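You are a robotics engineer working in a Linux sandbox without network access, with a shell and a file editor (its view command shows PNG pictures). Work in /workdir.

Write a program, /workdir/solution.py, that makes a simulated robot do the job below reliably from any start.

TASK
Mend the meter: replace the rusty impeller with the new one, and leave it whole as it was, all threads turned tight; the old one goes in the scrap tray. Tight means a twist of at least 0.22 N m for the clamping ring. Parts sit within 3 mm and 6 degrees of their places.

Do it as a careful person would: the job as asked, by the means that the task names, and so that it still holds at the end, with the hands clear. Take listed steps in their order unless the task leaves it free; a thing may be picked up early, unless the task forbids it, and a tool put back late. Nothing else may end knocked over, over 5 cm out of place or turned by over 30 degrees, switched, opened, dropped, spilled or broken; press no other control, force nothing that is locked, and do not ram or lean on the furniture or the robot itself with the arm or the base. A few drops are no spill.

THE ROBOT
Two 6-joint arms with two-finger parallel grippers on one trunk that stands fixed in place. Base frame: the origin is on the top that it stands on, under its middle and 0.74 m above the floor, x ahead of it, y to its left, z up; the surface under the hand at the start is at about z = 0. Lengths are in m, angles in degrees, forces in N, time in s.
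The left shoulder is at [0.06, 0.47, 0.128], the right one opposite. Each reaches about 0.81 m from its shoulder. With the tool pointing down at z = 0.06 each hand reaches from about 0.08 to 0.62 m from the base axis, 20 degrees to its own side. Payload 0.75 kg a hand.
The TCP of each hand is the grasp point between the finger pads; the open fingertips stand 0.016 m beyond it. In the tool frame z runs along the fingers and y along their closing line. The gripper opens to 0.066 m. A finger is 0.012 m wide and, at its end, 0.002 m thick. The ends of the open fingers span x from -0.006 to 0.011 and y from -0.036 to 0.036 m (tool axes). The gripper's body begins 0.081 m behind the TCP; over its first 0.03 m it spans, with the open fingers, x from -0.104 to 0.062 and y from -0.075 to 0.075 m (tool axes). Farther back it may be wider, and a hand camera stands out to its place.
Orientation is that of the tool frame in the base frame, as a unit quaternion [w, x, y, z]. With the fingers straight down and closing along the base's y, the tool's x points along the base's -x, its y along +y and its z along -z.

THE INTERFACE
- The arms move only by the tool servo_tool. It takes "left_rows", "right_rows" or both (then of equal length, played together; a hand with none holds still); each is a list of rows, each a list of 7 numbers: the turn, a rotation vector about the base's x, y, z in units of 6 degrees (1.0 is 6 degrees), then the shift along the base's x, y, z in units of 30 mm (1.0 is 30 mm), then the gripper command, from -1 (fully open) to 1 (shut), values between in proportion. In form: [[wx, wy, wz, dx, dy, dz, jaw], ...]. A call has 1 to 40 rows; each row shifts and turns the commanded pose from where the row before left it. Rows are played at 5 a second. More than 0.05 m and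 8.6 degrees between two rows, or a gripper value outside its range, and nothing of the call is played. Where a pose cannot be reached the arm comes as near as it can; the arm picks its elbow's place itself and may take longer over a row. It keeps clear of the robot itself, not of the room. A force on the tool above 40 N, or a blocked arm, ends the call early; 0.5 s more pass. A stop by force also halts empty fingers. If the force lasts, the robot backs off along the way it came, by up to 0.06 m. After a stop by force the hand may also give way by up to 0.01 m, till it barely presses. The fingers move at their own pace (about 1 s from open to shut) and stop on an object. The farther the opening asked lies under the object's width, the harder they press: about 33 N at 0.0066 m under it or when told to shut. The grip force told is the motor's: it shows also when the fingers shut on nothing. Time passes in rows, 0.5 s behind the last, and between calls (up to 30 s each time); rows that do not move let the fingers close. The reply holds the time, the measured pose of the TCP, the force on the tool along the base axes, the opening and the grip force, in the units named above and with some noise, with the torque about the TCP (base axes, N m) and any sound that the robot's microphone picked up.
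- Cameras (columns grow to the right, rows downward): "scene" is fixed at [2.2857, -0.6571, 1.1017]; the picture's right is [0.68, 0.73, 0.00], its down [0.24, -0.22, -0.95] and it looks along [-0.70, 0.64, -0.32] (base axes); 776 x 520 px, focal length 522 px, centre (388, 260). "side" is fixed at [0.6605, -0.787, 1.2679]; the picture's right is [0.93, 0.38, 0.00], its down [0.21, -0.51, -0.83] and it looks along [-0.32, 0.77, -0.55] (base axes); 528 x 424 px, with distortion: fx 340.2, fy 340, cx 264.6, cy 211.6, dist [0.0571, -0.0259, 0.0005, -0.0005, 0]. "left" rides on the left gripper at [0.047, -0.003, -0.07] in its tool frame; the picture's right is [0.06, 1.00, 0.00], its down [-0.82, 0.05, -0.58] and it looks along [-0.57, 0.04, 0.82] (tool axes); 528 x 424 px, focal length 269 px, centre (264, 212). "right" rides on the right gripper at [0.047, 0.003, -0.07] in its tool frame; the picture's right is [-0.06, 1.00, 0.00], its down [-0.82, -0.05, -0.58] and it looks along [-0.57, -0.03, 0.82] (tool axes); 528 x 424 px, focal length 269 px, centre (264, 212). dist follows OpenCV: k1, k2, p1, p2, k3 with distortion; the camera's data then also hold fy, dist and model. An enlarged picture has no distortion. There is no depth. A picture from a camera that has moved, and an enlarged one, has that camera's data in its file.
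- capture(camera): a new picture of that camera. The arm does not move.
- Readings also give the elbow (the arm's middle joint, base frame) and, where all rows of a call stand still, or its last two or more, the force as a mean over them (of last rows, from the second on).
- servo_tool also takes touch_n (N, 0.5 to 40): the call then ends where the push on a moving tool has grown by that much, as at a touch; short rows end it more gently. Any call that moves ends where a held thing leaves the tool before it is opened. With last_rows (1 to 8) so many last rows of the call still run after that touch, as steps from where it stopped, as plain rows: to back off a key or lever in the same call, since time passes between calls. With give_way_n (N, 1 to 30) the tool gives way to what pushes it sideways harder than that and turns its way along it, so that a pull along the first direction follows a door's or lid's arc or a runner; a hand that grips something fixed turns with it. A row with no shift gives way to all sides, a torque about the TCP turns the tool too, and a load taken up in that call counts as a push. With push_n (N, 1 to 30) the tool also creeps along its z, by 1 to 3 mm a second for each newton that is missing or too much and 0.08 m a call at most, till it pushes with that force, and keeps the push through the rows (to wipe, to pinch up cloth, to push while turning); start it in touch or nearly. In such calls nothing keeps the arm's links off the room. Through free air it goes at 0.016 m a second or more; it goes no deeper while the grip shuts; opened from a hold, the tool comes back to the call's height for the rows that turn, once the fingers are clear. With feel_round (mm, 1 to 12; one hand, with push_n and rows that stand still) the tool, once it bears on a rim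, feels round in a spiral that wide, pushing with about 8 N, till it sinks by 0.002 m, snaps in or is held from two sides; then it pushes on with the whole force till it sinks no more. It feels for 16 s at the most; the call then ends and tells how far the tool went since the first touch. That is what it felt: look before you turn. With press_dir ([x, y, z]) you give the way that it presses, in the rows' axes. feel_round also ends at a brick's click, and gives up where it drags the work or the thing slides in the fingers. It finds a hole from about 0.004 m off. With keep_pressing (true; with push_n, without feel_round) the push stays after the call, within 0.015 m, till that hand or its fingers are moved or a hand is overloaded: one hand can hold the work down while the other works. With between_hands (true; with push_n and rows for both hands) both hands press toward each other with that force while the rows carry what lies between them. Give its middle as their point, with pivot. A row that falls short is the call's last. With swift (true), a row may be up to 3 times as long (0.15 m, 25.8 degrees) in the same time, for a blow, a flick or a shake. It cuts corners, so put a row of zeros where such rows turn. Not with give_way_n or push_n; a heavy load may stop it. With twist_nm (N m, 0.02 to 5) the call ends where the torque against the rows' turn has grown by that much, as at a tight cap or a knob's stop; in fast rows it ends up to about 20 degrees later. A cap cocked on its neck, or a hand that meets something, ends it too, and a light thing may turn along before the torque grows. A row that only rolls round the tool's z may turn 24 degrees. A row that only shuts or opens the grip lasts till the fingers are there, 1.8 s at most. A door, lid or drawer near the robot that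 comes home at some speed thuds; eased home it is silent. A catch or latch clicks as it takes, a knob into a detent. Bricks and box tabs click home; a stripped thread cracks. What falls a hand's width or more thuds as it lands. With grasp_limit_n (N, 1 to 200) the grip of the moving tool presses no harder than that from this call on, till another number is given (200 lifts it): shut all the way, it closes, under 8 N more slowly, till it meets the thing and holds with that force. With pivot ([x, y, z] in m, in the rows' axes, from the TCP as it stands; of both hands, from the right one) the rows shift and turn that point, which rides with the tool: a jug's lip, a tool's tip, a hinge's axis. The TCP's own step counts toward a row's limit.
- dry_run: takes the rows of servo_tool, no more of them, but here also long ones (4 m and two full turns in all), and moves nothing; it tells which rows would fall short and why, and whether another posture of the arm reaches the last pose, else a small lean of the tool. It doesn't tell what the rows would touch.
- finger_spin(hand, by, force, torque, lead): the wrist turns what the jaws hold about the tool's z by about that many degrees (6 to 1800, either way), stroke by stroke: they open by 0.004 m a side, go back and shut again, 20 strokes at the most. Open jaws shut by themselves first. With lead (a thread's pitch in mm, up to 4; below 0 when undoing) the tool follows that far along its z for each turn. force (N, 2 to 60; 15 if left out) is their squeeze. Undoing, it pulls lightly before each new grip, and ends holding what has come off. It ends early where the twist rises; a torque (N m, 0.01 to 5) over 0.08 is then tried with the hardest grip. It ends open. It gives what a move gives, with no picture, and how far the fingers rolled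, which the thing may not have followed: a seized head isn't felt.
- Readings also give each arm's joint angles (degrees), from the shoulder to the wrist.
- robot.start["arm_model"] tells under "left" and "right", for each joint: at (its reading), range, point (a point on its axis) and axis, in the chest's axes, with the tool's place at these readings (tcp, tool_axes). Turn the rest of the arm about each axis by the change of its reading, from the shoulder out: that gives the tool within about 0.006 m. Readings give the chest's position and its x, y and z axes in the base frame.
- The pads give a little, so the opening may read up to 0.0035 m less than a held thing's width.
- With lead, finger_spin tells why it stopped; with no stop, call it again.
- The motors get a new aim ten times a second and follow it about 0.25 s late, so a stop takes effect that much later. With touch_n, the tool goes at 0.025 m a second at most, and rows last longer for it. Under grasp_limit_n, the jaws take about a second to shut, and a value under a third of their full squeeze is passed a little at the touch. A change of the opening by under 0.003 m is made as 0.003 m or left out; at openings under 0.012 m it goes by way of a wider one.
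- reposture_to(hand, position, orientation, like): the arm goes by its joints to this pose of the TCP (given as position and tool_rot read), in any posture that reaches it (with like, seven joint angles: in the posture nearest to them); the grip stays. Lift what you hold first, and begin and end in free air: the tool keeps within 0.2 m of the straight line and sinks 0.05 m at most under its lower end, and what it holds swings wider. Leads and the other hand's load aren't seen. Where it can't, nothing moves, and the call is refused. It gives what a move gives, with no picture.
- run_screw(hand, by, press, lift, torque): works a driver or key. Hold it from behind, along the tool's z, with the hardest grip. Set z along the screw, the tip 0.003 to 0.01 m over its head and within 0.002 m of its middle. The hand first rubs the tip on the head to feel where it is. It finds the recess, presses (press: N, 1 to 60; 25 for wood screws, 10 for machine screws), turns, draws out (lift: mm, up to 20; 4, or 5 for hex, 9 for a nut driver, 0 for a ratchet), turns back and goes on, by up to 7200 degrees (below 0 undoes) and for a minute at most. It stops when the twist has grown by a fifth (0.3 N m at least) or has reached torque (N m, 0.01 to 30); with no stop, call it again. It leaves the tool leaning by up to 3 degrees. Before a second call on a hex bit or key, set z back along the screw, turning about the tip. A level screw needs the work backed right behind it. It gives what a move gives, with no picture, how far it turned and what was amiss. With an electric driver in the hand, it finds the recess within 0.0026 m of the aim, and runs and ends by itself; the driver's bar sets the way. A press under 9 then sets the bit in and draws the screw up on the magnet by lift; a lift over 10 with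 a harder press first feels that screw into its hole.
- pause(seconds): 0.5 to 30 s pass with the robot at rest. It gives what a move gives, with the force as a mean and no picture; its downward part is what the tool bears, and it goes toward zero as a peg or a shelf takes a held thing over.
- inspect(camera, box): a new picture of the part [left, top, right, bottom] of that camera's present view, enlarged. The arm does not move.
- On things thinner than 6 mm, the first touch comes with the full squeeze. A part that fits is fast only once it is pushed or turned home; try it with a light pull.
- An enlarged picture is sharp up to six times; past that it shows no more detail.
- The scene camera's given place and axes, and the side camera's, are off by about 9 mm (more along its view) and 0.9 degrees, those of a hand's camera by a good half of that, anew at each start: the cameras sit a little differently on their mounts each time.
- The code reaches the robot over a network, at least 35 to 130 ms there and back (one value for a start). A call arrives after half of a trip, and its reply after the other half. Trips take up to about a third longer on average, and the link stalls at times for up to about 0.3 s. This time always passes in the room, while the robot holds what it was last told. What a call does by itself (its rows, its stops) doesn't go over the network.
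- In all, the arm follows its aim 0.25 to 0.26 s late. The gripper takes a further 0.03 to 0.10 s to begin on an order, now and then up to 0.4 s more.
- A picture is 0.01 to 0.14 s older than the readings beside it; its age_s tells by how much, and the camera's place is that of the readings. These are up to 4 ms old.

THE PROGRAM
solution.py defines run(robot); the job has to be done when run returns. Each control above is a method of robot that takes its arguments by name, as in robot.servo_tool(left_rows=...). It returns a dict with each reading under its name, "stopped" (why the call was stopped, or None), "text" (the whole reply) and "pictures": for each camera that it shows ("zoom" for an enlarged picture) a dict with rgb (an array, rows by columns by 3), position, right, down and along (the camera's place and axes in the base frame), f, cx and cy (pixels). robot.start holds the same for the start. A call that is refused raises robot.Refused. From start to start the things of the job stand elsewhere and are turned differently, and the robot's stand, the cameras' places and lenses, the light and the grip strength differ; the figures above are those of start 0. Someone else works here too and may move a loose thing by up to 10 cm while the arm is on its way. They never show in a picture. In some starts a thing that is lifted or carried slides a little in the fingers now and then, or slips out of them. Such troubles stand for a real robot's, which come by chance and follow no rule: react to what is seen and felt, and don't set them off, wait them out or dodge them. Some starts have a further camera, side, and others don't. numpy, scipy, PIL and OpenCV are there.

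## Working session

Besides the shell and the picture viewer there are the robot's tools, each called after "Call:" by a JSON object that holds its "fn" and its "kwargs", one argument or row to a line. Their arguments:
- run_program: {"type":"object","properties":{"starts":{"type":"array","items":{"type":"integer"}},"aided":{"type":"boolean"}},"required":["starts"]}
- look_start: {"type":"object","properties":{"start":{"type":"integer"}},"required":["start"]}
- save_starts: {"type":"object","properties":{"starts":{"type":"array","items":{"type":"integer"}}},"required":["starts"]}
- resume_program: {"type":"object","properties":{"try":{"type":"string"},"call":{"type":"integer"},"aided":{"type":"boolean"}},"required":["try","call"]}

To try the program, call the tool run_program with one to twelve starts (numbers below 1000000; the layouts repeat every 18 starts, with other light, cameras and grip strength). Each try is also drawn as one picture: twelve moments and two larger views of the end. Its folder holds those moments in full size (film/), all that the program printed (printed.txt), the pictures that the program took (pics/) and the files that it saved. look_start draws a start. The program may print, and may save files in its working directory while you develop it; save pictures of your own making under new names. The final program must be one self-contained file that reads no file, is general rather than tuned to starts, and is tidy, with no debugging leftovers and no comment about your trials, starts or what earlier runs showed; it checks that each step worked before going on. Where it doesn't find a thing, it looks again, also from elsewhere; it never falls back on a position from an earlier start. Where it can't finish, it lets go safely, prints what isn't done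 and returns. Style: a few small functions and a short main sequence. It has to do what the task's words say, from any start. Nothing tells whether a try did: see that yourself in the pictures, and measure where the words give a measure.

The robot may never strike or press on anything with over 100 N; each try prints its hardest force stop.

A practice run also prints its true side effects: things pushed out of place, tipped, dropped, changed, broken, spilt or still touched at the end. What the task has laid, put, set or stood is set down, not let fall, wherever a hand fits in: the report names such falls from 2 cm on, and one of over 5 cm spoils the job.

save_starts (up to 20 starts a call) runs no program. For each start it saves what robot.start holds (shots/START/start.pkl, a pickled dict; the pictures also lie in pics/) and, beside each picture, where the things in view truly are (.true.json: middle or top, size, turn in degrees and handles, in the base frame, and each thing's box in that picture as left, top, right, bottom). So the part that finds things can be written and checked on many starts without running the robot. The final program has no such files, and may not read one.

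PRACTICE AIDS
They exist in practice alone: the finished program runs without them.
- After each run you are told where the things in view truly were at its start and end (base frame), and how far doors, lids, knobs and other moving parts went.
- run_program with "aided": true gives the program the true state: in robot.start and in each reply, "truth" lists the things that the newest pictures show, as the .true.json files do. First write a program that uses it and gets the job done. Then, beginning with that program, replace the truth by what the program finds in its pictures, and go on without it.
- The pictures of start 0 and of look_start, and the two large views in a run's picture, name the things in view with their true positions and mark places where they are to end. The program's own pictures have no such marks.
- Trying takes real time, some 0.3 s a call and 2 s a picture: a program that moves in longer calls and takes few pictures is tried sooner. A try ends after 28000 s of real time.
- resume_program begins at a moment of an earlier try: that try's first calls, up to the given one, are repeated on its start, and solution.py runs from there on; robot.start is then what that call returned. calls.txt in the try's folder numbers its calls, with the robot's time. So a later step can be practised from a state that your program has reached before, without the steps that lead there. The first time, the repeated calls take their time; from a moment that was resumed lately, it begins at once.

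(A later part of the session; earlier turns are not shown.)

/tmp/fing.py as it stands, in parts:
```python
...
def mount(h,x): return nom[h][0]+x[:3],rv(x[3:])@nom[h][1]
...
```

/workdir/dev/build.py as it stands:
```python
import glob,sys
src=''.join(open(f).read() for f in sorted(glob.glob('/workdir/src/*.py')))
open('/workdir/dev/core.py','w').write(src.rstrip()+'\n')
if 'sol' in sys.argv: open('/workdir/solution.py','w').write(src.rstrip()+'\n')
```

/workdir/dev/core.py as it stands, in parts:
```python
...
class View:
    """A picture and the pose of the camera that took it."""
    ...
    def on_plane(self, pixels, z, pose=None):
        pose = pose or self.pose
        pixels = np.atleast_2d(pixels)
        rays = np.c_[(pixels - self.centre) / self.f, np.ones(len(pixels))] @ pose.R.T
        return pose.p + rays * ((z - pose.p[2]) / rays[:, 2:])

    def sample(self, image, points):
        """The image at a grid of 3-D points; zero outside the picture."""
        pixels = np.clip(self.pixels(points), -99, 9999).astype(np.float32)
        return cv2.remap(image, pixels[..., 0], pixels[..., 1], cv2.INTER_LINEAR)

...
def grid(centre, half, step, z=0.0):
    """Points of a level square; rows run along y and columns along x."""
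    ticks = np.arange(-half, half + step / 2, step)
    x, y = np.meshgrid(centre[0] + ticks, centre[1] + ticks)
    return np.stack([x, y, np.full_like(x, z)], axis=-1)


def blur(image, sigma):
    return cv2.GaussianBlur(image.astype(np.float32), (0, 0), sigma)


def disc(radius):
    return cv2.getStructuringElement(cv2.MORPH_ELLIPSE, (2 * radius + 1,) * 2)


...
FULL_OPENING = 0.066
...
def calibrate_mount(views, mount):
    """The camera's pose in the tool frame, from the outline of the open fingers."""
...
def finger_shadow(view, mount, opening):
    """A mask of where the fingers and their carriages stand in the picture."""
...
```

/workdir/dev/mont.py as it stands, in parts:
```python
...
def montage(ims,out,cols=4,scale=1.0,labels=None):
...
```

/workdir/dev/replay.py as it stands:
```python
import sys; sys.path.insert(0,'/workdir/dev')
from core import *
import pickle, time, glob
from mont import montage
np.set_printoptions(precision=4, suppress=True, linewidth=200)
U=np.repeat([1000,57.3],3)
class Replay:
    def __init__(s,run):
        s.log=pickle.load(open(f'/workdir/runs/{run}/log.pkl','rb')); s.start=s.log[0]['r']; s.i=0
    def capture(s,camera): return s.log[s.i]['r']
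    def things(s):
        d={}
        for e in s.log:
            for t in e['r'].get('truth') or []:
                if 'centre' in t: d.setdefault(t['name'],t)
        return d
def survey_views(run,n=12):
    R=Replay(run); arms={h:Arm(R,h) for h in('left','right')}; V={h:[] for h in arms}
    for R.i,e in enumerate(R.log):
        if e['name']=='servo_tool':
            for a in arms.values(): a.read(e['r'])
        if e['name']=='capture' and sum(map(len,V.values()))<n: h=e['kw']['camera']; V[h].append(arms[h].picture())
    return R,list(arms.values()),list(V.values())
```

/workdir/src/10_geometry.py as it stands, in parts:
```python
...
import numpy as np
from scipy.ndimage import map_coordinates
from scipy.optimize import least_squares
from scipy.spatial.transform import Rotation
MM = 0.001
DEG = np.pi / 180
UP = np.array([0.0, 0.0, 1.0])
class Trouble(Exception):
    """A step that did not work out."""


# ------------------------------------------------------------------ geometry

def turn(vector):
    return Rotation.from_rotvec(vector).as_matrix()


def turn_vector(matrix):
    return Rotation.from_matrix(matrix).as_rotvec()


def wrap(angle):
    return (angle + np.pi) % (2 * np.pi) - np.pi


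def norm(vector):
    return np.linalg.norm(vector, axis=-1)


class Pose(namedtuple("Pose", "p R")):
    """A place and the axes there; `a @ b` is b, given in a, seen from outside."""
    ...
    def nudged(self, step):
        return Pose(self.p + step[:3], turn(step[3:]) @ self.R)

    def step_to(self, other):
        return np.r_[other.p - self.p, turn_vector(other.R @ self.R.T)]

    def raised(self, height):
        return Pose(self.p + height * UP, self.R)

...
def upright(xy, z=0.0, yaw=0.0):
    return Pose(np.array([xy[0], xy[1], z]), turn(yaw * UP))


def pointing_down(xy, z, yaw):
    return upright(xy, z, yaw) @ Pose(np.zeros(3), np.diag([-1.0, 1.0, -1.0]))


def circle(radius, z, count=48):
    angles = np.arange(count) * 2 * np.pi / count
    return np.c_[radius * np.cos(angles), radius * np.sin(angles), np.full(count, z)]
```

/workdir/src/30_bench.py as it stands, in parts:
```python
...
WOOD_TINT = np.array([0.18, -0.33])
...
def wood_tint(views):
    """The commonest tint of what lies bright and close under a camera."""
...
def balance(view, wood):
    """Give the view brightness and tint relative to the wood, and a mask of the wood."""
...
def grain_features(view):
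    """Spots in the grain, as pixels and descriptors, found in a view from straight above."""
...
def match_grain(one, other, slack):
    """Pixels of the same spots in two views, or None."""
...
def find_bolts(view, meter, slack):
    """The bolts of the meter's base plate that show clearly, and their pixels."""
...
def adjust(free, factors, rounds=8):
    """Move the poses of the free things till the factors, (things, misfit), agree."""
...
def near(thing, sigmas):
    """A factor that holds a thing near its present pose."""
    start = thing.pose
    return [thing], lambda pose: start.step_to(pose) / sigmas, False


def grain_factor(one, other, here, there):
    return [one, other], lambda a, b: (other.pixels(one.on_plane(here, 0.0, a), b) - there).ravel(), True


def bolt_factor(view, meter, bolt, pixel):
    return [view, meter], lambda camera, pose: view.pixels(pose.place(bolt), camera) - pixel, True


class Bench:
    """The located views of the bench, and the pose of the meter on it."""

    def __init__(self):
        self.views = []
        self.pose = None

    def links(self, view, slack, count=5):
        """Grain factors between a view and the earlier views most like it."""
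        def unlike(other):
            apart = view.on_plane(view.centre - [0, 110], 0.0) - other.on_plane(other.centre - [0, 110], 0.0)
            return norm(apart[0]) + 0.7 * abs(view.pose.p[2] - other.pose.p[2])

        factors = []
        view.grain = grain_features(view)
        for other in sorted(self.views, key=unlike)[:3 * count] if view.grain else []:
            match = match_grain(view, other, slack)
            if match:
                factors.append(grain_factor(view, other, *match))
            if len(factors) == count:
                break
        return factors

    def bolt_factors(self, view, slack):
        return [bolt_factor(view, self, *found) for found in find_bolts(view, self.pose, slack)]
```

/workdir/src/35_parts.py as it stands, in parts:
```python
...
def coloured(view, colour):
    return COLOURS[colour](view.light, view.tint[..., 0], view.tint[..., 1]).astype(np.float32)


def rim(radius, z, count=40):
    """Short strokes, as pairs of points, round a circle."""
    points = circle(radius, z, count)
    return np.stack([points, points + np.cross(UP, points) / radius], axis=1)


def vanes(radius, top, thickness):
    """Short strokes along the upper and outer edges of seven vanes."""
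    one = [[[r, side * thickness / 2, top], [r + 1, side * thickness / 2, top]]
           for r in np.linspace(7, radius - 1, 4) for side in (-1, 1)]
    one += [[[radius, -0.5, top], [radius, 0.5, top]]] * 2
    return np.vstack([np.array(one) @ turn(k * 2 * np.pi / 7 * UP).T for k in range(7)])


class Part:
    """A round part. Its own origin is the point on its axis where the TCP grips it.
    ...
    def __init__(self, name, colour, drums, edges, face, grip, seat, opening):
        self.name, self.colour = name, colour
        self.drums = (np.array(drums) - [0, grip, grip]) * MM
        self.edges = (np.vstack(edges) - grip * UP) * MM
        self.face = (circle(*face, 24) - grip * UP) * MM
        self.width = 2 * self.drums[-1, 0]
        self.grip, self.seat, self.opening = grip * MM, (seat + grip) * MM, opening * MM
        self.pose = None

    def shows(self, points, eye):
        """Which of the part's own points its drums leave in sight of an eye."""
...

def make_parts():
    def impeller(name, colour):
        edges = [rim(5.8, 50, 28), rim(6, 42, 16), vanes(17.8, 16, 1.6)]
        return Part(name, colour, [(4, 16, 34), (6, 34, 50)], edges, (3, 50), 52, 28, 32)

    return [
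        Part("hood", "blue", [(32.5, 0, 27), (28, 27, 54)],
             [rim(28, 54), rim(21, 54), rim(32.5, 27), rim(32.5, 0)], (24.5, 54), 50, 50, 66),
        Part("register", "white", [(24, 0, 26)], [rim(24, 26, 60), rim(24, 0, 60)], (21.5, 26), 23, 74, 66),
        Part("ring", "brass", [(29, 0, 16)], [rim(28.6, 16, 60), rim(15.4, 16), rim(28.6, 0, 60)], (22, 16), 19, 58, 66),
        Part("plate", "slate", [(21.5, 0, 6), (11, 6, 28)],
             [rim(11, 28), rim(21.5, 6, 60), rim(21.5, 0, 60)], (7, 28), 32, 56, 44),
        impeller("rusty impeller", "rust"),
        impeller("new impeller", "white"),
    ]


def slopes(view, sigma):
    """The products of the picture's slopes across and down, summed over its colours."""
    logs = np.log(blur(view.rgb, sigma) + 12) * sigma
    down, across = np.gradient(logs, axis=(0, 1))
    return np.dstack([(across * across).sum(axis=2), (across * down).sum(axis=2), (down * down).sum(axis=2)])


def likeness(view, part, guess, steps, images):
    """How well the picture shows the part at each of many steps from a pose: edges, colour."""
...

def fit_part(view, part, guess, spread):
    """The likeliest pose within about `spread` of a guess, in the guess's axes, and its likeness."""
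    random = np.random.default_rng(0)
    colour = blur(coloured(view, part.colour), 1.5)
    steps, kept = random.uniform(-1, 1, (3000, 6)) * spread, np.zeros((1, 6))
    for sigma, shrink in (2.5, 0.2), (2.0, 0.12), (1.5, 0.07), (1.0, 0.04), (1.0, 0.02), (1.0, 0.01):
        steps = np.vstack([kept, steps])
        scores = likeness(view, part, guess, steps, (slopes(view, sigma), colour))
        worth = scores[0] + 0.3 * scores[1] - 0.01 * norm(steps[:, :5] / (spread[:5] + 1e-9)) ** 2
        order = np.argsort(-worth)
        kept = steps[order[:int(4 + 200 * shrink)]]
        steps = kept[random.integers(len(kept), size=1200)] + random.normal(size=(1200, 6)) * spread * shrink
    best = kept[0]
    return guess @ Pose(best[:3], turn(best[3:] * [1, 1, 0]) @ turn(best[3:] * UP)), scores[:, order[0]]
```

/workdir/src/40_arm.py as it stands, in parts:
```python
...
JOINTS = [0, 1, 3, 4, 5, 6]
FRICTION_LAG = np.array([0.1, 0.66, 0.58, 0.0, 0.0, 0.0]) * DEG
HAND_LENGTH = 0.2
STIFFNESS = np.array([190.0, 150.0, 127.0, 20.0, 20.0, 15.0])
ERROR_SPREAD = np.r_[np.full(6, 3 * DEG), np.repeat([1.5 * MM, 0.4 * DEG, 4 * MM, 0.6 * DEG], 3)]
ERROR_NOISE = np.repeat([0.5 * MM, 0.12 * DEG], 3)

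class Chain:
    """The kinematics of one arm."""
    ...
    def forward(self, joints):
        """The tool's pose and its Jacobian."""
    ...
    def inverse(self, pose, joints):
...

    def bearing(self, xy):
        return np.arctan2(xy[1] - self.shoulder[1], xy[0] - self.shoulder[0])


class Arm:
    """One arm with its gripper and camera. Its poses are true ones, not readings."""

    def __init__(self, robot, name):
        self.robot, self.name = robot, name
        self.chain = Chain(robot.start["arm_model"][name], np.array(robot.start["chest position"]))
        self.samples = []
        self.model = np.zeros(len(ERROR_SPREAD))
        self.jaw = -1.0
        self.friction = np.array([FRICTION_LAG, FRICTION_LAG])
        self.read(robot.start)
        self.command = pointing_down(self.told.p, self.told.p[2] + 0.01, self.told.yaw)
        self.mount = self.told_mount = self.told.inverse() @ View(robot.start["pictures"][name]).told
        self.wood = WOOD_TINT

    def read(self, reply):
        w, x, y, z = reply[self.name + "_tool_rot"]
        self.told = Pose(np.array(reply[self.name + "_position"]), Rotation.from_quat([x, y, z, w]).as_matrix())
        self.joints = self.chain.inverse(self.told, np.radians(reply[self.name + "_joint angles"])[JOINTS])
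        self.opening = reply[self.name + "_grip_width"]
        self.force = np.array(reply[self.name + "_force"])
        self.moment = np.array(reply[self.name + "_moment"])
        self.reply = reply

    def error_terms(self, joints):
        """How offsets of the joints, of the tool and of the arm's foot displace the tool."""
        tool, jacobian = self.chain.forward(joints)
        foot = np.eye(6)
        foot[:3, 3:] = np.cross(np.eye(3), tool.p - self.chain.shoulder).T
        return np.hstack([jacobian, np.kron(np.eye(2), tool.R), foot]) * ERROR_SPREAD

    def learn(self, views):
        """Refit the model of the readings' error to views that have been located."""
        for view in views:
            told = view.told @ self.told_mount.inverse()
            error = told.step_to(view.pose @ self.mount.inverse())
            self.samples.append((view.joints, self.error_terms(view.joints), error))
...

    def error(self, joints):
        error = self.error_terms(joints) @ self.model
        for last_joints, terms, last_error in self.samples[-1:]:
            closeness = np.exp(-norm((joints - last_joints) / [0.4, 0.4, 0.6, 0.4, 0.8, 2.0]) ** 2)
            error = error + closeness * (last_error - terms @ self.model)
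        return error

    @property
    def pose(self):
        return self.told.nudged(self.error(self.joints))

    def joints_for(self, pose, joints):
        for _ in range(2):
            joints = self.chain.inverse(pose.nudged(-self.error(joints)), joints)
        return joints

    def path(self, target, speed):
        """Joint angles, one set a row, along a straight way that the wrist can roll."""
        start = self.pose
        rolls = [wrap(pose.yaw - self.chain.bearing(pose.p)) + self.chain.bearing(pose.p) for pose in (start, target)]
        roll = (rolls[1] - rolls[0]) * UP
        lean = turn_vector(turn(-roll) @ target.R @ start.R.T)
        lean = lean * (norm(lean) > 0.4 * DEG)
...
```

```bash
cd /workdir; python3 - <<'EOF'
s=open('src/35_parts.py').read()
a=s.index('def make_parts'); b=s.index('def slopes')
s=s[:a]+'''def make_parts():
    def impeller(name, colour):
        edges = [rim(5.5, 50, 28), rim(5.9, 43, 16), vanes(17.8, 15.5, 1.6)]
        return Part(name, colour, [(4, 16, 34), (5.5, 34, 50)], edges, (3, 50), 52, 28, 32)

    hood_edges = [rim(27.4, 54), rim(20.6, 54), rim(32.1, 28), rim(32.3, 0)]
    register_edges = [rim(22.6, 26, 60), rim(23.8, 0, 60)]
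    ring_edges = [rim(28, 16, 60), rim(16, 16), rim(28.8, 0, 60)]
    plate_edges = [rim(10.2, 28), rim(21.9, 8, 60), rim(21.9, 0, 60)]
    return [Part("hood", "blue", [(32.1, 0, 28), (27.4, 28, 54)], hood_edges, (24, 54), 50, 50, 66),
            Part("register", "white", [(23.6, 0, 25)], register_edges, (20.5, 26), 23, 74, 66),
            Part("ring", "brass", [(28.5, 0, 15)], ring_edges, (22, 16), 19, 58, 66),
            Part("plate", "slate", [(21.9, 0, 8), (11, 8, 27)], plate_edges, (7, 28), 32, 56, 44),
            impeller("rusty impeller", "rust"), impeller("new impeller", "white")]


'''+s[b:]
s=s.replace('''        self.pose = None

    def shows''','''        self.vaned = "impeller" in name
        self.pose = self.dial = None

    def shows''')
s=s[:s.index('def fit_part')]+'''def fit_part(view, part, guess, shift, lean=(0, 0)):
    """The part's pose near a guess, or None if the picture does not show it there.

    It is sought within `shift` (mm) along the guess's axes and `lean` (degrees) about them.
    """
    spread = np.r_[np.array(shift) * MM, np.array(lean) * DEG, np.pi / 7 * part.vaned]
    random = np.random.default_rng(0)
    colour = blur(coloured(view, part.colour), 1.5)
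    steps, kept = random.uniform(-1, 1, (3000, 6)) * spread, np.zeros((1, 6))
    for sigma, shrink in (2.5, 0.2), (2.0, 0.12), (1.5, 0.07), (1.0, 0.04), (1.0, 0.02), (1.0, 0.01):
        steps = np.vstack([kept, steps])
        edges, face = likeness(view, part, guess, steps, (slopes(view, sigma), colour))
        order = np.argsort(0.01 * norm(steps[:, :5] / (spread[:5] + 1e-9)) ** 2 - edges - 0.3 * face)
        kept = steps[order[:int(4 + 200 * shrink)]]
        steps = kept[random.integers(len(kept), size=1200)] + random.normal(size=(1200, 6)) * spread * shrink
    part.likeness = edges[order[0]], face[order[0]]
    if edges[order[0]] < 0.25 or face[order[0]] < 0.4:
        return None
    best = kept[0]
    pose = guess @ Pose(best[:3], turn(best[3:] * [1, 1, 0]))
    return pose if part.dial is None else pose @ upright([0, 0], yaw=dial_turn(read_dial(view, pose), part.dial))


def read_dial(view, pose):
    """The print on the register's dial, ring by ring, as Fourier terms."""
    rings = np.array([circle(radius * MM, 3 * MM, 720) for radius in range(4, 18)])
    return np.fft.rfft(view.sample(view.light, pose.place(rings)))[:, 1:]


def dial_turn(dial, first):
    agreement = np.fft.irfft(np.r_[0, (dial * first.conj()).sum(axis=0)])
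    return wrap(agreement.argmax() * 2 * np.pi / len(agreement))
'''
open('src/35_parts.py','w').write(s)

s=open('src/10_geometry.py').read()
s=s.replace('''    """A step that did not work out."""
''','''    """A step that did not work out."""


class Mishap(Trouble):
    """A grip or a move that went wrong and is worth another try."""
''')
s=s.replace('''    @property
    def yaw(self):
        return np.arctan2(-self.R[0, 1], self.R[1, 1])
''','''    @property
    def yaw(self):
        return np.arctan2(-self.R[0, 1], self.R[1, 1])

    @property
    def tilt(self):
        return np.arcsin(norm(self.R[:2, 2]))
''')
s=s.replace('''def circle(''','''def heading(yaw):
    return np.array([np.cos(yaw), np.sin(yaw), 0.0])


def apart(one, other):
    """The level distance between two places, or arrays of them."""
    return norm(np.asarray(one)[..., :2] - np.asarray(other)[..., :2])


def circle(''')
s=s.replace("from scipy.ndimage import map_coordinates\n","")
open('src/10_geometry.py','w').write(s)

s=open('src/30_bench.py').read()
s=s[:s.index('class Bench')]+'''class Bench:
    """The located views of the bench, and the pose of the meter on it."""

    def __init__(self):
        self.views = []
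        self.pose = None

    def link(self, view, slack, count=5):
        """Keep a view; return grain factors between it and the earlier views most like it."""
        def unlike(other):
            spots = [each.on_plane(each.centre - [0, 110], 0.0)[0] for each in (view, other)]
            return apart(*spots) + 0.7 * abs(view.pose.p[2] - other.pose.p[2])

        factors = []
        view.grain = grain_features(view)
        for other in sorted(self.views, key=unlike)[:3 * count] if view.grain else []:
            match = match_grain(view, other, slack)
            if match:
                factors.append(grain_factor(view, other, *match))
            if len(factors) == count:
                break
        if view.grain and (factors or not self.views):
            self.views.append(view)
        for old in self.views[:-24]:
            old.rgb = old.light = old.tint = old.wood = old.clear = None
        return factors

    def bolt_factors(self, view, slack):
        return [bolt_factor(view, self, *found) for found in find_bolts(view, self.pose, slack)] if self.pose else []
'''
open('src/30_bench.py','w').write(s)

s=open('src/40_arm.py').read()
s=s.replace('''HAND_LENGTH = 0.2
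''','''HAND_LENGTH = 0.2
REACH = 0.594
WRIST_RANGE = 150 * DEG
''')
a=s.index('    def bearing'); 
s=s[:a]+'''    def bearing(self, xy):
        return np.arctan2(xy[1] - self.shoulder[1], xy[0] - self.shoulder[0])

    def overreach(self, point):
        """How far a place lies beyond where the tool can point down; below zero within."""
        return apart(point, self.shoulder) - np.sqrt(REACH ** 2 - (point[2] + HAND_LENGTH - self.shoulder[2]) ** 2)


class Arm:
    """One arm with its gripper and camera. Its poses are true ones, not readings."""

    def __init__(self, robot, name, bench):
        self.robot, self.name, self.bench = robot, name, bench
        self.chain = Chain(robot.start["arm_model"][name], np.array(robot.start["chest position"]))
        self.side = np.sign(self.chain.shoulder[1])
        self.friction = np.array([FRICTION_LAG, FRICTION_LAG])
        self.views, self.model, self.residue = [], np.zeros(len(ERROR_SPREAD)), np.zeros(6)
        self.jaw, self.part, self.sounds = -1.0, None, []
        self.read(robot.start)
        self.command = pointing_down(self.told.p, self.told.p[2] + 0.01, self.told.yaw)
        self.mount = self.told_mount = self.told.inverse() @ View(robot.start["pictures"][name]).told
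        self.wood = WOOD_TINT

    def read(self, reply):
        w, x, y, z = reply[self.name + "_tool_rot"]
        self.told = Pose(np.array(reply[self.name + "_position"]), Rotation.from_quat([x, y, z, w]).as_matrix())
        self.joints = self.chain.inverse(self.told, np.radians(reply[self.name + "_joint angles"])[JOINTS])
        self.opening = reply[self.name + "_grip_width"]
        self.force = np.array(reply[self.name + "_force"])
        self.twist = reply[self.name + "_moment"][2]
        self.stopped = reply.get("stopped")
        self.sounds.append(reply.get("heard") or "")

    def error_terms(self, joints):
        """How offsets of the joints, of the tool and of the arm's foot displace the tool."""
        tool, jacobian = self.chain.forward(joints)
        foot = np.eye(6)
        foot[:3, 3:] = np.cross(np.eye(3), tool.p - self.chain.shoulder).T
        return np.hstack([jacobian, np.kron(np.eye(2), tool.R), foot]) * ERROR_SPREAD

    def learn(self, views):
        """Refit the model of the readings' error, with more views that have been located."""
        self.views += views
        terms = np.vstack([view.terms / ERROR_NOISE[:, None] for view in self.views])
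        errors = np.array([view.tool.step_to(view.pose @ self.mount.inverse()) for view in self.views])
        self.model = np.linalg.solve(terms.T @ terms + np.eye(len(self.model)), terms.T @ (errors / ERROR_NOISE).ravel())
        self.residue = errors[-1] - self.views[-1].terms @ self.model

    def error(self, joints):
        away = joints - self.views[-1].joints if self.views else 0
        closeness = np.exp(-norm(away / np.array([0.4, 0.4, 0.6, 0.4, 0.8, 2.0])) ** 2)
        return self.error_terms(joints) @ self.model + closeness * self.residue

    @property
    def pose(self):
        return self.told.nudged(self.error(self.joints))

    def picture(self):
        """A picture from the hand, posed by the error model."""
        view = View(self.robot.capture(camera=self.name)["pictures"][self.name])
        view.joints, view.terms = self.joints, self.error_terms(self.joints)
        view.tool = view.told @ self.told_mount.inverse()
        self.develop(view)
        return view

    def develop(self, view):
        view.pose = view.tool.nudged(self.error(view.joints)) @ self.mount
        view.clear = 1 - finger_shadow(view, self.mount, self.opening)
        balance(view, self.wood)

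    def look(self):
        """A picture from the hand, located on the bench; it tells the arm where it is."""
        view = self.picture()
        factors = self.bench.link(view, 0.03) + self.bench.bolt_factors(view, 6 * MM)
        if factors:
            adjust([view], factors + [near(view, np.repeat([4 * MM, 1.5 * DEG], 3))])
            self.learn([view])
        return view

    def joints_for(self, pose, joints):
        for _ in range(2):
            told = pose.nudged(-self.error(joints))
            back = max(self.chain.overreach(told.p), 0) * heading(self.chain.bearing(told.p))
            joints = self.chain.inverse(Pose(told.p - back, told.R), joints)
        return joints

    def wrist(self, pose):
        """How far the wrist is rolled from its middle at a pose."""
        return wrap(pose.yaw - self.chain.bearing(pose.p))

    def path(self, target, speed):
        """Joint angles, one set a row, along a straight way that the wrist can roll."""
        start = self.pose
        rolls = [self.wrist(pose) + self.chain.bearing(pose.p) for pose in (start, target)]
        roll = (rolls[1] - rolls[0]) * UP
        lean = turn_vector(turn(-roll) @ target.R @ start.R.T)
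        lean = lean * (norm(lean) > 0.4 * DEG)
        count = int(np.ceil(max(norm(target.p - start.p) / (0.2 * speed), (norm(roll) + norm(lean)) / (7 * DEG), 1)))
        path = [self.joints]
        for share in np.arange(1, count + 1) / count:
            pose = Pose(start.p + share * (target.p - start.p), turn(share * roll) @ turn(share * lean) @ start.R)
            path.append(self.joints_for(pose, path[-1]))
        return path

    def play(self, aims, **options):
        """Send joint aims as rows; the first is the aim that the arm already has."""
        sag = self.chain.inverse(self.command, self.joints) - aims[0]
        poses = [self.command]
        for before, after in zip(aims, aims[1:]):
            count = 1 + int(norm((after - before)[:5]) / (5 * DEG))
            poses += [self.chain.forward(aim + sag)[0] for aim in np.linspace(before, after, count + 1)[1:]]
        for first in range(0, len(poses) - 1, 40):
            batch = poses[first:first + 41]
            rows = [self.row(before, after) for before, after in zip(batch, batch[1:])]
            self.read(self.robot.servo_tool(**{self.name + "_rows": rows}, **options))
            self.command = self.told if self.stopped else batch[-1]
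            if self.stopped and "torque grew" in self.stopped:
                return
            if self.stopped:
                raise Mishap(f"the {self.name} hand {self.stopped}")

    def row(self, before, after):
        step = before.step_to(after)
        return [*(step[3:] / (6 * DEG)).tolist(), *(step[:3] / 0.03).tolist(), self.jaw]

    def fits_at(self, pose):
        """Whether the hand can stand at a pose without meeting the robot itself."""
        told = self.chain.forward(self.joints_for(pose, self.path(pose, 1.0)[-1]))[0]
        reply = self.robot.dry_run(**{self.name + "_rows": [self.row(self.command, told)]})
        return "no clear posture" not in reply["text"]

    def bend(self, force):
        """How far the aims of the arm's big joints lead them while the wrist pushes with a force."""
        tool, jacobian = self.chain.forward(self.joints)
        wrench = np.r_[force, np.cross(force, HAND_LENGTH * tool.R[:, 2])]
        return jacobian.T @ wrench / STIFFNESS * (FRICTION_LAG > 0)

    @property
    def aim(self):
        return self.joints + self.bend(-self.force)

    def glide(self, target, speed=0.15):
        """One straight move, with each joint's aim leading it by the friction last felt."""
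        path = self.path(target, speed)
        lag, aims = self.aim - self.joints, [self.aim]
        for before, after in zip(path, path[1:]):
            lag = np.clip(lag + 6 * (after - before), -self.friction[0], self.friction[1])
            aims.append(after + lag)
        self.play(aims)
        late_motion = self.joints - path[0] if len(path) < 4 else path[-1] - path[-3]
        for friction, way in zip(self.friction, (-1, 1)):
            felt = np.clip(way * (self.aim - self.joints), 0.25 * FRICTION_LAG, 1.8 * FRICTION_LAG)
            np.copyto(friction, felt, where=way * late_motion > 0.15 * DEG)

    def descend(self, target):
        """Come down on a pose in ever shorter steps, each correcting the one before."""
        height = self.pose.p[2] - target.p[2]
        while height > 7 * MM:
            height /= 2
            self.glide(target.raised(height), min(2.6 * height, 0.12))
        self.glide(target, 0.02)

    def rise(self, z):
        """Go straight up to a height, slowly at first, and stand the tool upright there."""
        start = self.pose
        if z - start.p[2] > 0.03:
            self.glide(start.raised(0.02), 0.04)
        if z - start.p[2] > 4 * MM:
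            self.glide(pointing_down(start.p, z, start.yaw), 0.12)

    def travel(self, target, height):
        """Go to a pose by way of a height that clears the things on the bench."""
        if apart(self.pose.p, target.p) > 0.012 or abs(wrap(target.yaw - self.pose.yaw)) > 10 * DEG:
            self.rise(height)
            self.glide(target.raised(max(height, self.pose.p[2]) - target.p[2]))
        self.glide(target, 0.12)

    def press(self, force):
        """Bear down with a force, the joints' friction included."""
        self.play(np.linspace(self.aim, self.joints + self.bend(-force * UP), 3))

    def roll(self, angle, step=20 * DEG, **options):
        """Turn the wrist alone; above zero is anticlockwise from above."""
        count = int(np.ceil(abs(angle) / step))
        sense = np.sign(self.chain.forward(self.joints)[1][5, 5])
        self.play(np.linspace(self.aim, self.aim + sense * angle * np.eye(6)[5], count + 1), **options)

    def set_opening(self, opening):
        self.jaw = float(1 - 2 * opening / FULL_OPENING)
        self.play([self.joints] * 3)
'''
open('src/40_arm.py','w').write(s)
EOF
cat > src/50_survey.py <<'EOF'


# ------------------------------------------------------- what is where on the bench

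CELL = 3 * MM
CELLS = grid((0.15, 0.0), 0.51, CELL)
HIGH = 0.32
METER_SIZE = np.array([0.215, 0.096])
TRAY_SIZE = np.array([0.13, 0.11])
GRIPPER_OUTLINE = np.array([[x, y, 0] for x in (-0.104, -0.05, 0, 0.065) for y in (-0.075, 0, 0.075)])


def chart(views, mask_of, z):
    """Each cell of the bench, raised to z: 1 where the views show a mask, -1 where not, 0 if unseen."""
    votes = weights = 0
    for view in views:
        weight = view.sample(view.clear.astype(np.float32), CELLS + z * UP) / norm(CELLS - view.pose.p) ** 4
        votes = votes + weight * (2 * view.sample(mask_of(view).astype(np.float32), CELLS + z * UP) - 1)
        weights = weights + weight
    return (votes / (weights + 0.5)).astype(np.float32)


def contrast(votes, inside, around):
    """How much more the votes say yes inside a shape than around it, from -1 to 1."""
    return cv2.filter2D(votes, -1, inside / inside.sum() - around / around.sum()) / 2


def in_box(points, pose, size):
    return (abs(pose.inverse().place(points)[..., :2]) < size / 2).all(axis=-1)


def find_box(votes, size, weight=1.0):
    """The pose of the box of a given size that the votes show best, or None."""
    patch, best = grid((0, 0), 45 * CELL, CELL), (0.35, None)
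    for yaw in np.arange(0, np.pi, 3 * DEG):
        inside, wider = (in_box(patch, upright([0, 0], yaw=yaw), size + margin) for margin in (0, 0.03))
        scores = weight * contrast(votes, inside, wider & ~inside)
        if scores.max() > best[0]:
            best = scores.max(), upright(CELLS.reshape(-1, 3)[scores.argmax()], yaw=yaw)
    return best[1]


def find_meter(views):
    blue = blur(chart(views, lambda view: coloured(view, "blue"), 0.08) > 0, 8)
    return find_box(-chart(views, lambda view: view.wood, 0.012), METER_SIZE, np.minimum(blue / 0.2, 1))


def find_tray(views):
    return find_box(chart(views, lambda view: coloured(view, "red"), 0.015), TRAY_SIZE)


def sightings(views, part, count=4):
    """The likeliest places of a part that stands on the bench: its colour, with wood around."""
    radius, z = (17 * MM, 14 * MM) if part.vaned else (part.drums[0, 0], part.drums[0, 2] + part.grip)
    away = norm(grid((0, 0), 18 * CELL, CELL))
    inside, around = away < radius, (away > radius + 8 * MM) & (away < radius + 18 * MM)
    scores = np.minimum(contrast(chart(views, lambda view: coloured(view, part.colour), z), inside, around),
                        contrast(-chart(views, lambda view: view.wood, z), inside, around))
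    places = []
    while len(places) < count and scores.max() > 0.1:
        places.append(upright(CELLS.reshape(-1, 3)[scores.argmax()], part.grip))
        scores[apart(CELLS, places[-1].p) < 0.04] = 0
    return places


def distance_from(mask):
    return cv2.distanceTransform((~mask).astype(np.uint8), cv2.DIST_L2, 5) * CELL


def at_cells(values, points):
    column, row = np.moveaxis(np.clip((points - CELLS[0, 0])[..., :2] / CELL, 0, len(CELLS) - 1).round().astype(int), -1, 0)
    return values[row, column]


class Shop:
    """The arms, the parts, and what is known of the bench."""

    def __init__(self, robot):
        self.bench = Bench()
        self.arms = [Arm(robot, name, self.bench) for name in ("left", "right")]
        self.parts = make_parts()
        self.tray = None
        self.room = np.zeros(CELLS.shape[:2])
        self.blocked = []

    def seat(self, part):
        return self.bench.pose.raised(part.seat)

    def in_meter(self, part):
        return apart(part.pose.p, self.bench.pose.p) < 0.01

    def map_room(self, views):
        """Note how far each cell is from the bench's edges and from whatever else may be tall."""
        wood = np.any([chart([view], lambda each: cv2.erode(each.wood, disc(1)), 0.0) > 0.5 for view in views], axis=0)
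        low = in_box(CELLS, self.bench.pose, METER_SIZE + 0.06) | in_box(CELLS, self.tray, TRAY_SIZE + 0.05)
        self.room = distance_from(cv2.morphologyEx((~wood & ~low).astype(np.uint8), cv2.MORPH_OPEN, disc(8)) > 0)

    def free_spot(self, part, arms):
        """A place on bare bench, near the meter and in easy reach of the given arms."""
        meter = self.bench.pose
        others = [other.pose.p for other in self.parts if other is not part and other.pose] + self.blocked
        way = np.min([at_cells(self.room, CELLS + share * (meter.p - CELLS)) for share in np.linspace(0, 0.8, 9)], axis=0)
        spare = [self.room - 0.11, way - 0.08, apart(CELLS, meter.p) - 0.12,
                 distance_from(in_box(CELLS, meter, METER_SIZE)) - 0.055,
                 distance_from(in_box(CELLS, self.tray, TRAY_SIZE)) - 0.055]
        spare += [apart(CELLS, place) - 0.085 for place in others]
        for arm in arms:
            spare += [0.55 - apart(CELLS, arm.chain.shoulder), apart(CELLS, arm.chain.shoulder) - 0.23]
        spare = np.min(spare, axis=0)
        best = (np.minimum(spare, 0.03) - 0.05 * apart(CELLS, meter.p)).argmax()
        if spare.flat[best] < -0.02:
            raise Trouble(f"there is no free place for the {part.name}")
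        return upright(CELLS.reshape(-1, 3)[best], part.grip)

    def yaw_at(self, arm, point):
        """A yaw of the hand at a place that keeps the gripper's body off tall things."""
        def cost(pose):
            room = at_cells(self.room, pose.place(GRIPPER_OUTLINE))
            return np.maximum(0.03 - room, 0).sum() + 0.01 * abs(arm.wrist(pose))

        rolls = np.arange(-WRIST_RANGE, WRIST_RANGE + 0.01, 15 * DEG)
        for pose in sorted((pointing_down(point, point[2], arm.chain.bearing(point) + roll) for roll in rolls), key=cost):
            if norm(point[:2]) > 0.2 or arm.fits_at(pose.nudged(-0.01 * np.r_[point[:2] / norm(point[:2]), 1, 0, 0, 0])):
                return pose.yaw
        raise Trouble("the hand does not fit in beside the robot's trunk")

    def arm_for(self, *poses):
        """The arm that reaches all the poses best, or None."""
        arm = min(self.arms, key=lambda arm: max(arm.chain.overreach(pose.p) for pose in poses))
        return arm if max(arm.chain.overreach(pose.p) for pose in poses) < -0.012 else None

    def make_way(self, working=None):
        """Park every arm but the working one high up on its own side."""
        for arm in self.arms:
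            place = (0.3, 0.45 * arm.side)
            if arm is not working and apart(arm.pose.p, place) > 0.03:
                arm.travel(pointing_down(place, HIGH, arm.chain.bearing(place)), HIGH)


def sweep(arm, place, z, take):
    """Six pictures all round from one place."""
    way = 1 if arm.wrist(arm.pose) < 0 else -1
    arm.travel(pointing_down(place, z, arm.chain.bearing(place) - way * WRIST_RANGE), z)
    views = [take()]
    for _ in range(5):
        arm.roll(way * 60 * DEG)
        views.append(take())
    return views


def calibrate(shop):
    """Look round with both hands and fit their cameras; return the views and their factors."""
    for arm in shop.arms:
        arm.rise(HIGH)
        arm.glide(pointing_down((0.22, 0.22 * arm.side), HIGH, arm.pose.yaw))
    sweeps = [sweep(arm, arm.pose.p, HIGH, arm.picture) for arm in shop.arms]
    factors = []
    for arm, views in zip(shop.arms, sweeps):
        arm.wood, arm.mount = wood_tint(views), calibrate_mount(views, arm.mount)
        for view in views:
            arm.develop(view)
            factors += shop.bench.link(view, 0.1) + [near(view, np.repeat([6 * MM, 6 * DEG], 3))]
    adjust(sweeps[0] + sweeps[1], factors)
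    for arm, views in zip(shop.arms, sweeps):
        arm.learn(views)
    return sweeps[0] + sweeps[1], factors


def measure_meter(shop, views, factors):
    """Fix the meter's pose, and the scale of the map, on the bolts of its base plate."""
    bench = shop.bench
    arm = shop.arm_for(bench.pose.raised(0.13))
    if arm is None:
        raise Trouble("the meter is out of reach")
    shop.make_way(arm)
    close, bolts = [], []
    for z, across in (0.22, 90), (0.22, -90), (0.17, 90), (0.17, -90), (0.2, 0), (0.2, 180):
        pose = pointing_down(bench.pose.p, z, bench.pose.yaw + across * DEG)
        roll = np.clip(arm.wrist(pose), -WRIST_RANGE, WRIST_RANGE)
        arm.travel(pointing_down(pose.p, z, arm.chain.bearing(pose.p) + roll), z)
        close.append(arm.picture())
        links = bench.link(close[-1], 0.04) + [near(close[-1], np.repeat([6 * MM, 3 * DEG], 3))]
        adjust(close[-1:], links)
        arm.learn(close[-1:])
        factors, bolts = factors + links, bolts + bench.bolt_factors(close[-1], 14 * MM)
        if len(bolts) >= 6:
            break
    else:
        raise Trouble("the bolts of the meter's base plate do not show")
    adjust(views + close + [bench], factors + bolts + [near(bench, [0.05, 0.05, 1e-5, 1e-5, 1e-5, 0.3])])
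    for arm in shop.arms:
        arm.learn([])


def survey(shop):
    """Find the meter, the scrap tray and the new impeller."""
    views, factors = calibrate(shop)
    new, more = shop.parts[-1], []
    for place in (0.34, 0.16), (0.14, 0.2), None:
        meter, tray, places = find_meter(views + more), find_tray(views + more), sightings(views + more, new)
        if meter and tray and places:
            break
        if place is None:
            raise Trouble("the meter, the tray or the new impeller is nowhere to be seen")
        more = [view for arm in shop.arms for view in sweep(arm, (place[0], place[1] * arm.side), HIGH, arm.look)]
    shop.bench.pose, shop.tray, new.pose = meter, tray, places[0]
    shop.map_room(views + more)
    measure_meter(shop, views, factors)
    for part in shop.parts[:-1]:
        part.pose = shop.seat(part)
EOF
python3 dev/build.py; cd dev; cat > sv2.py <<'EOF'
from replay import *
class RR(Replay):
    def __getattr__(s,n):
        def call(**kw):
            s.i+=1; return s.log[s.i]['r']
        return call
ims=[];labs=[]
for run in sorted(glob.glob('/workdir/my/020_*.pkl')):
    m0,m1,VV,T=pickle.load(open(run,'rb')); V=VV[0]+VV[1]; R=Replay(run.split('/')[-1][:-4]); shop=Shop(R); t0=time.time()
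    meter,tray,pl=find_meter(V),find_tray(V),sightings(V,shop.parts[-1])
    e=lambda P,n:(np.round((P.p[:2]-T[n]['centre'][:2])*1000),round(wrap(2*(P.yaw-T[n]['yaw']*DEG))/2/DEG))
    print(run[-11:],e(meter,'meter hood'),e(tray,'scrap tray'),e(pl[0],'new impeller')[0],len(pl),'%.1f'%(time.time()-t0))
    shop.bench.pose,shop.tray,shop.parts[-1].pose=meter,tray,pl[0]; shop.map_room(V)
    im=cv2.cvtColor(np.clip(shop.room*1200,0,255).astype(np.uint8),cv2.COLOR_GRAY2BGR); im[shop.room==0]=(80,0,0)
    im[in_box(CELLS,meter,METER_SIZE)]=(200,100,0); im[in_box(CELLS,tray,TRAY_SIZE)]=(0,0,200)
    arm=shop.arm_for(meter.raised(.13))
    for p in shop.parts[:4]: p.pose=shop.free_spot(p,[arm]); im[apart(CELLS,p.pose.p)<p.drums[0,0]]=(0,200,0)
    try: sp=shop.free_spot(shop.parts[4],shop.arms); im[apart(CELLS,sp.p)<.018]=(200,0,200)
    except Trouble as x: print(x)
    for k,P in enumerate(pl): im[apart(CELLS,P.p)<(.018 if k==0 else .008)]=(0,255,255)
    ims.append(im[::-1].copy()); labs.append(run[-11:-4]+arm.name)
montage(ims,'/workdir/my/t.png',5,1,labs)
EOF
python3 sv2.py
```

```text
_start1.pkl (array([ 1., -3.]), 0) (array([-8., -5.]), 0) [-213. -230.] 4 1.4
start10.pkl (array([1., 4.]), -3) (array([13.,  5.]), 0) [-438. -164.] 4 1.1
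start12.pkl (array([-3.,  7.]), 0) (array([0., 7.]), 3) [-6.  4.] 4 1.1
start13.pkl (array([ 6., -1.]), -3) (array([3., 2.]), 0) [ 5. -1.] 4 1.1
start15.pkl (array([-2.,  0.]), 0) (array([-8., -2.]), 0) [ 1. -3.] 4 1.2
start17.pkl (array([ 4., -1.]), 3) (array([-2.,  2.]), 0) [291.  46.] 4 1.2
_start2.pkl (array([2., 1.]), -3) (array([-1.,  4.]), -3) [-66. -50.] 4 1.2
_start5.pkl (array([ 7., -5.]), 0) (array([ 4., -6.]), 0) [ 5. -5.] 4 1.3
_start7.pkl (array([4., 3.]), 0) (array([-5., -2.]), 0) [-213. -124.] 4 1.2
```

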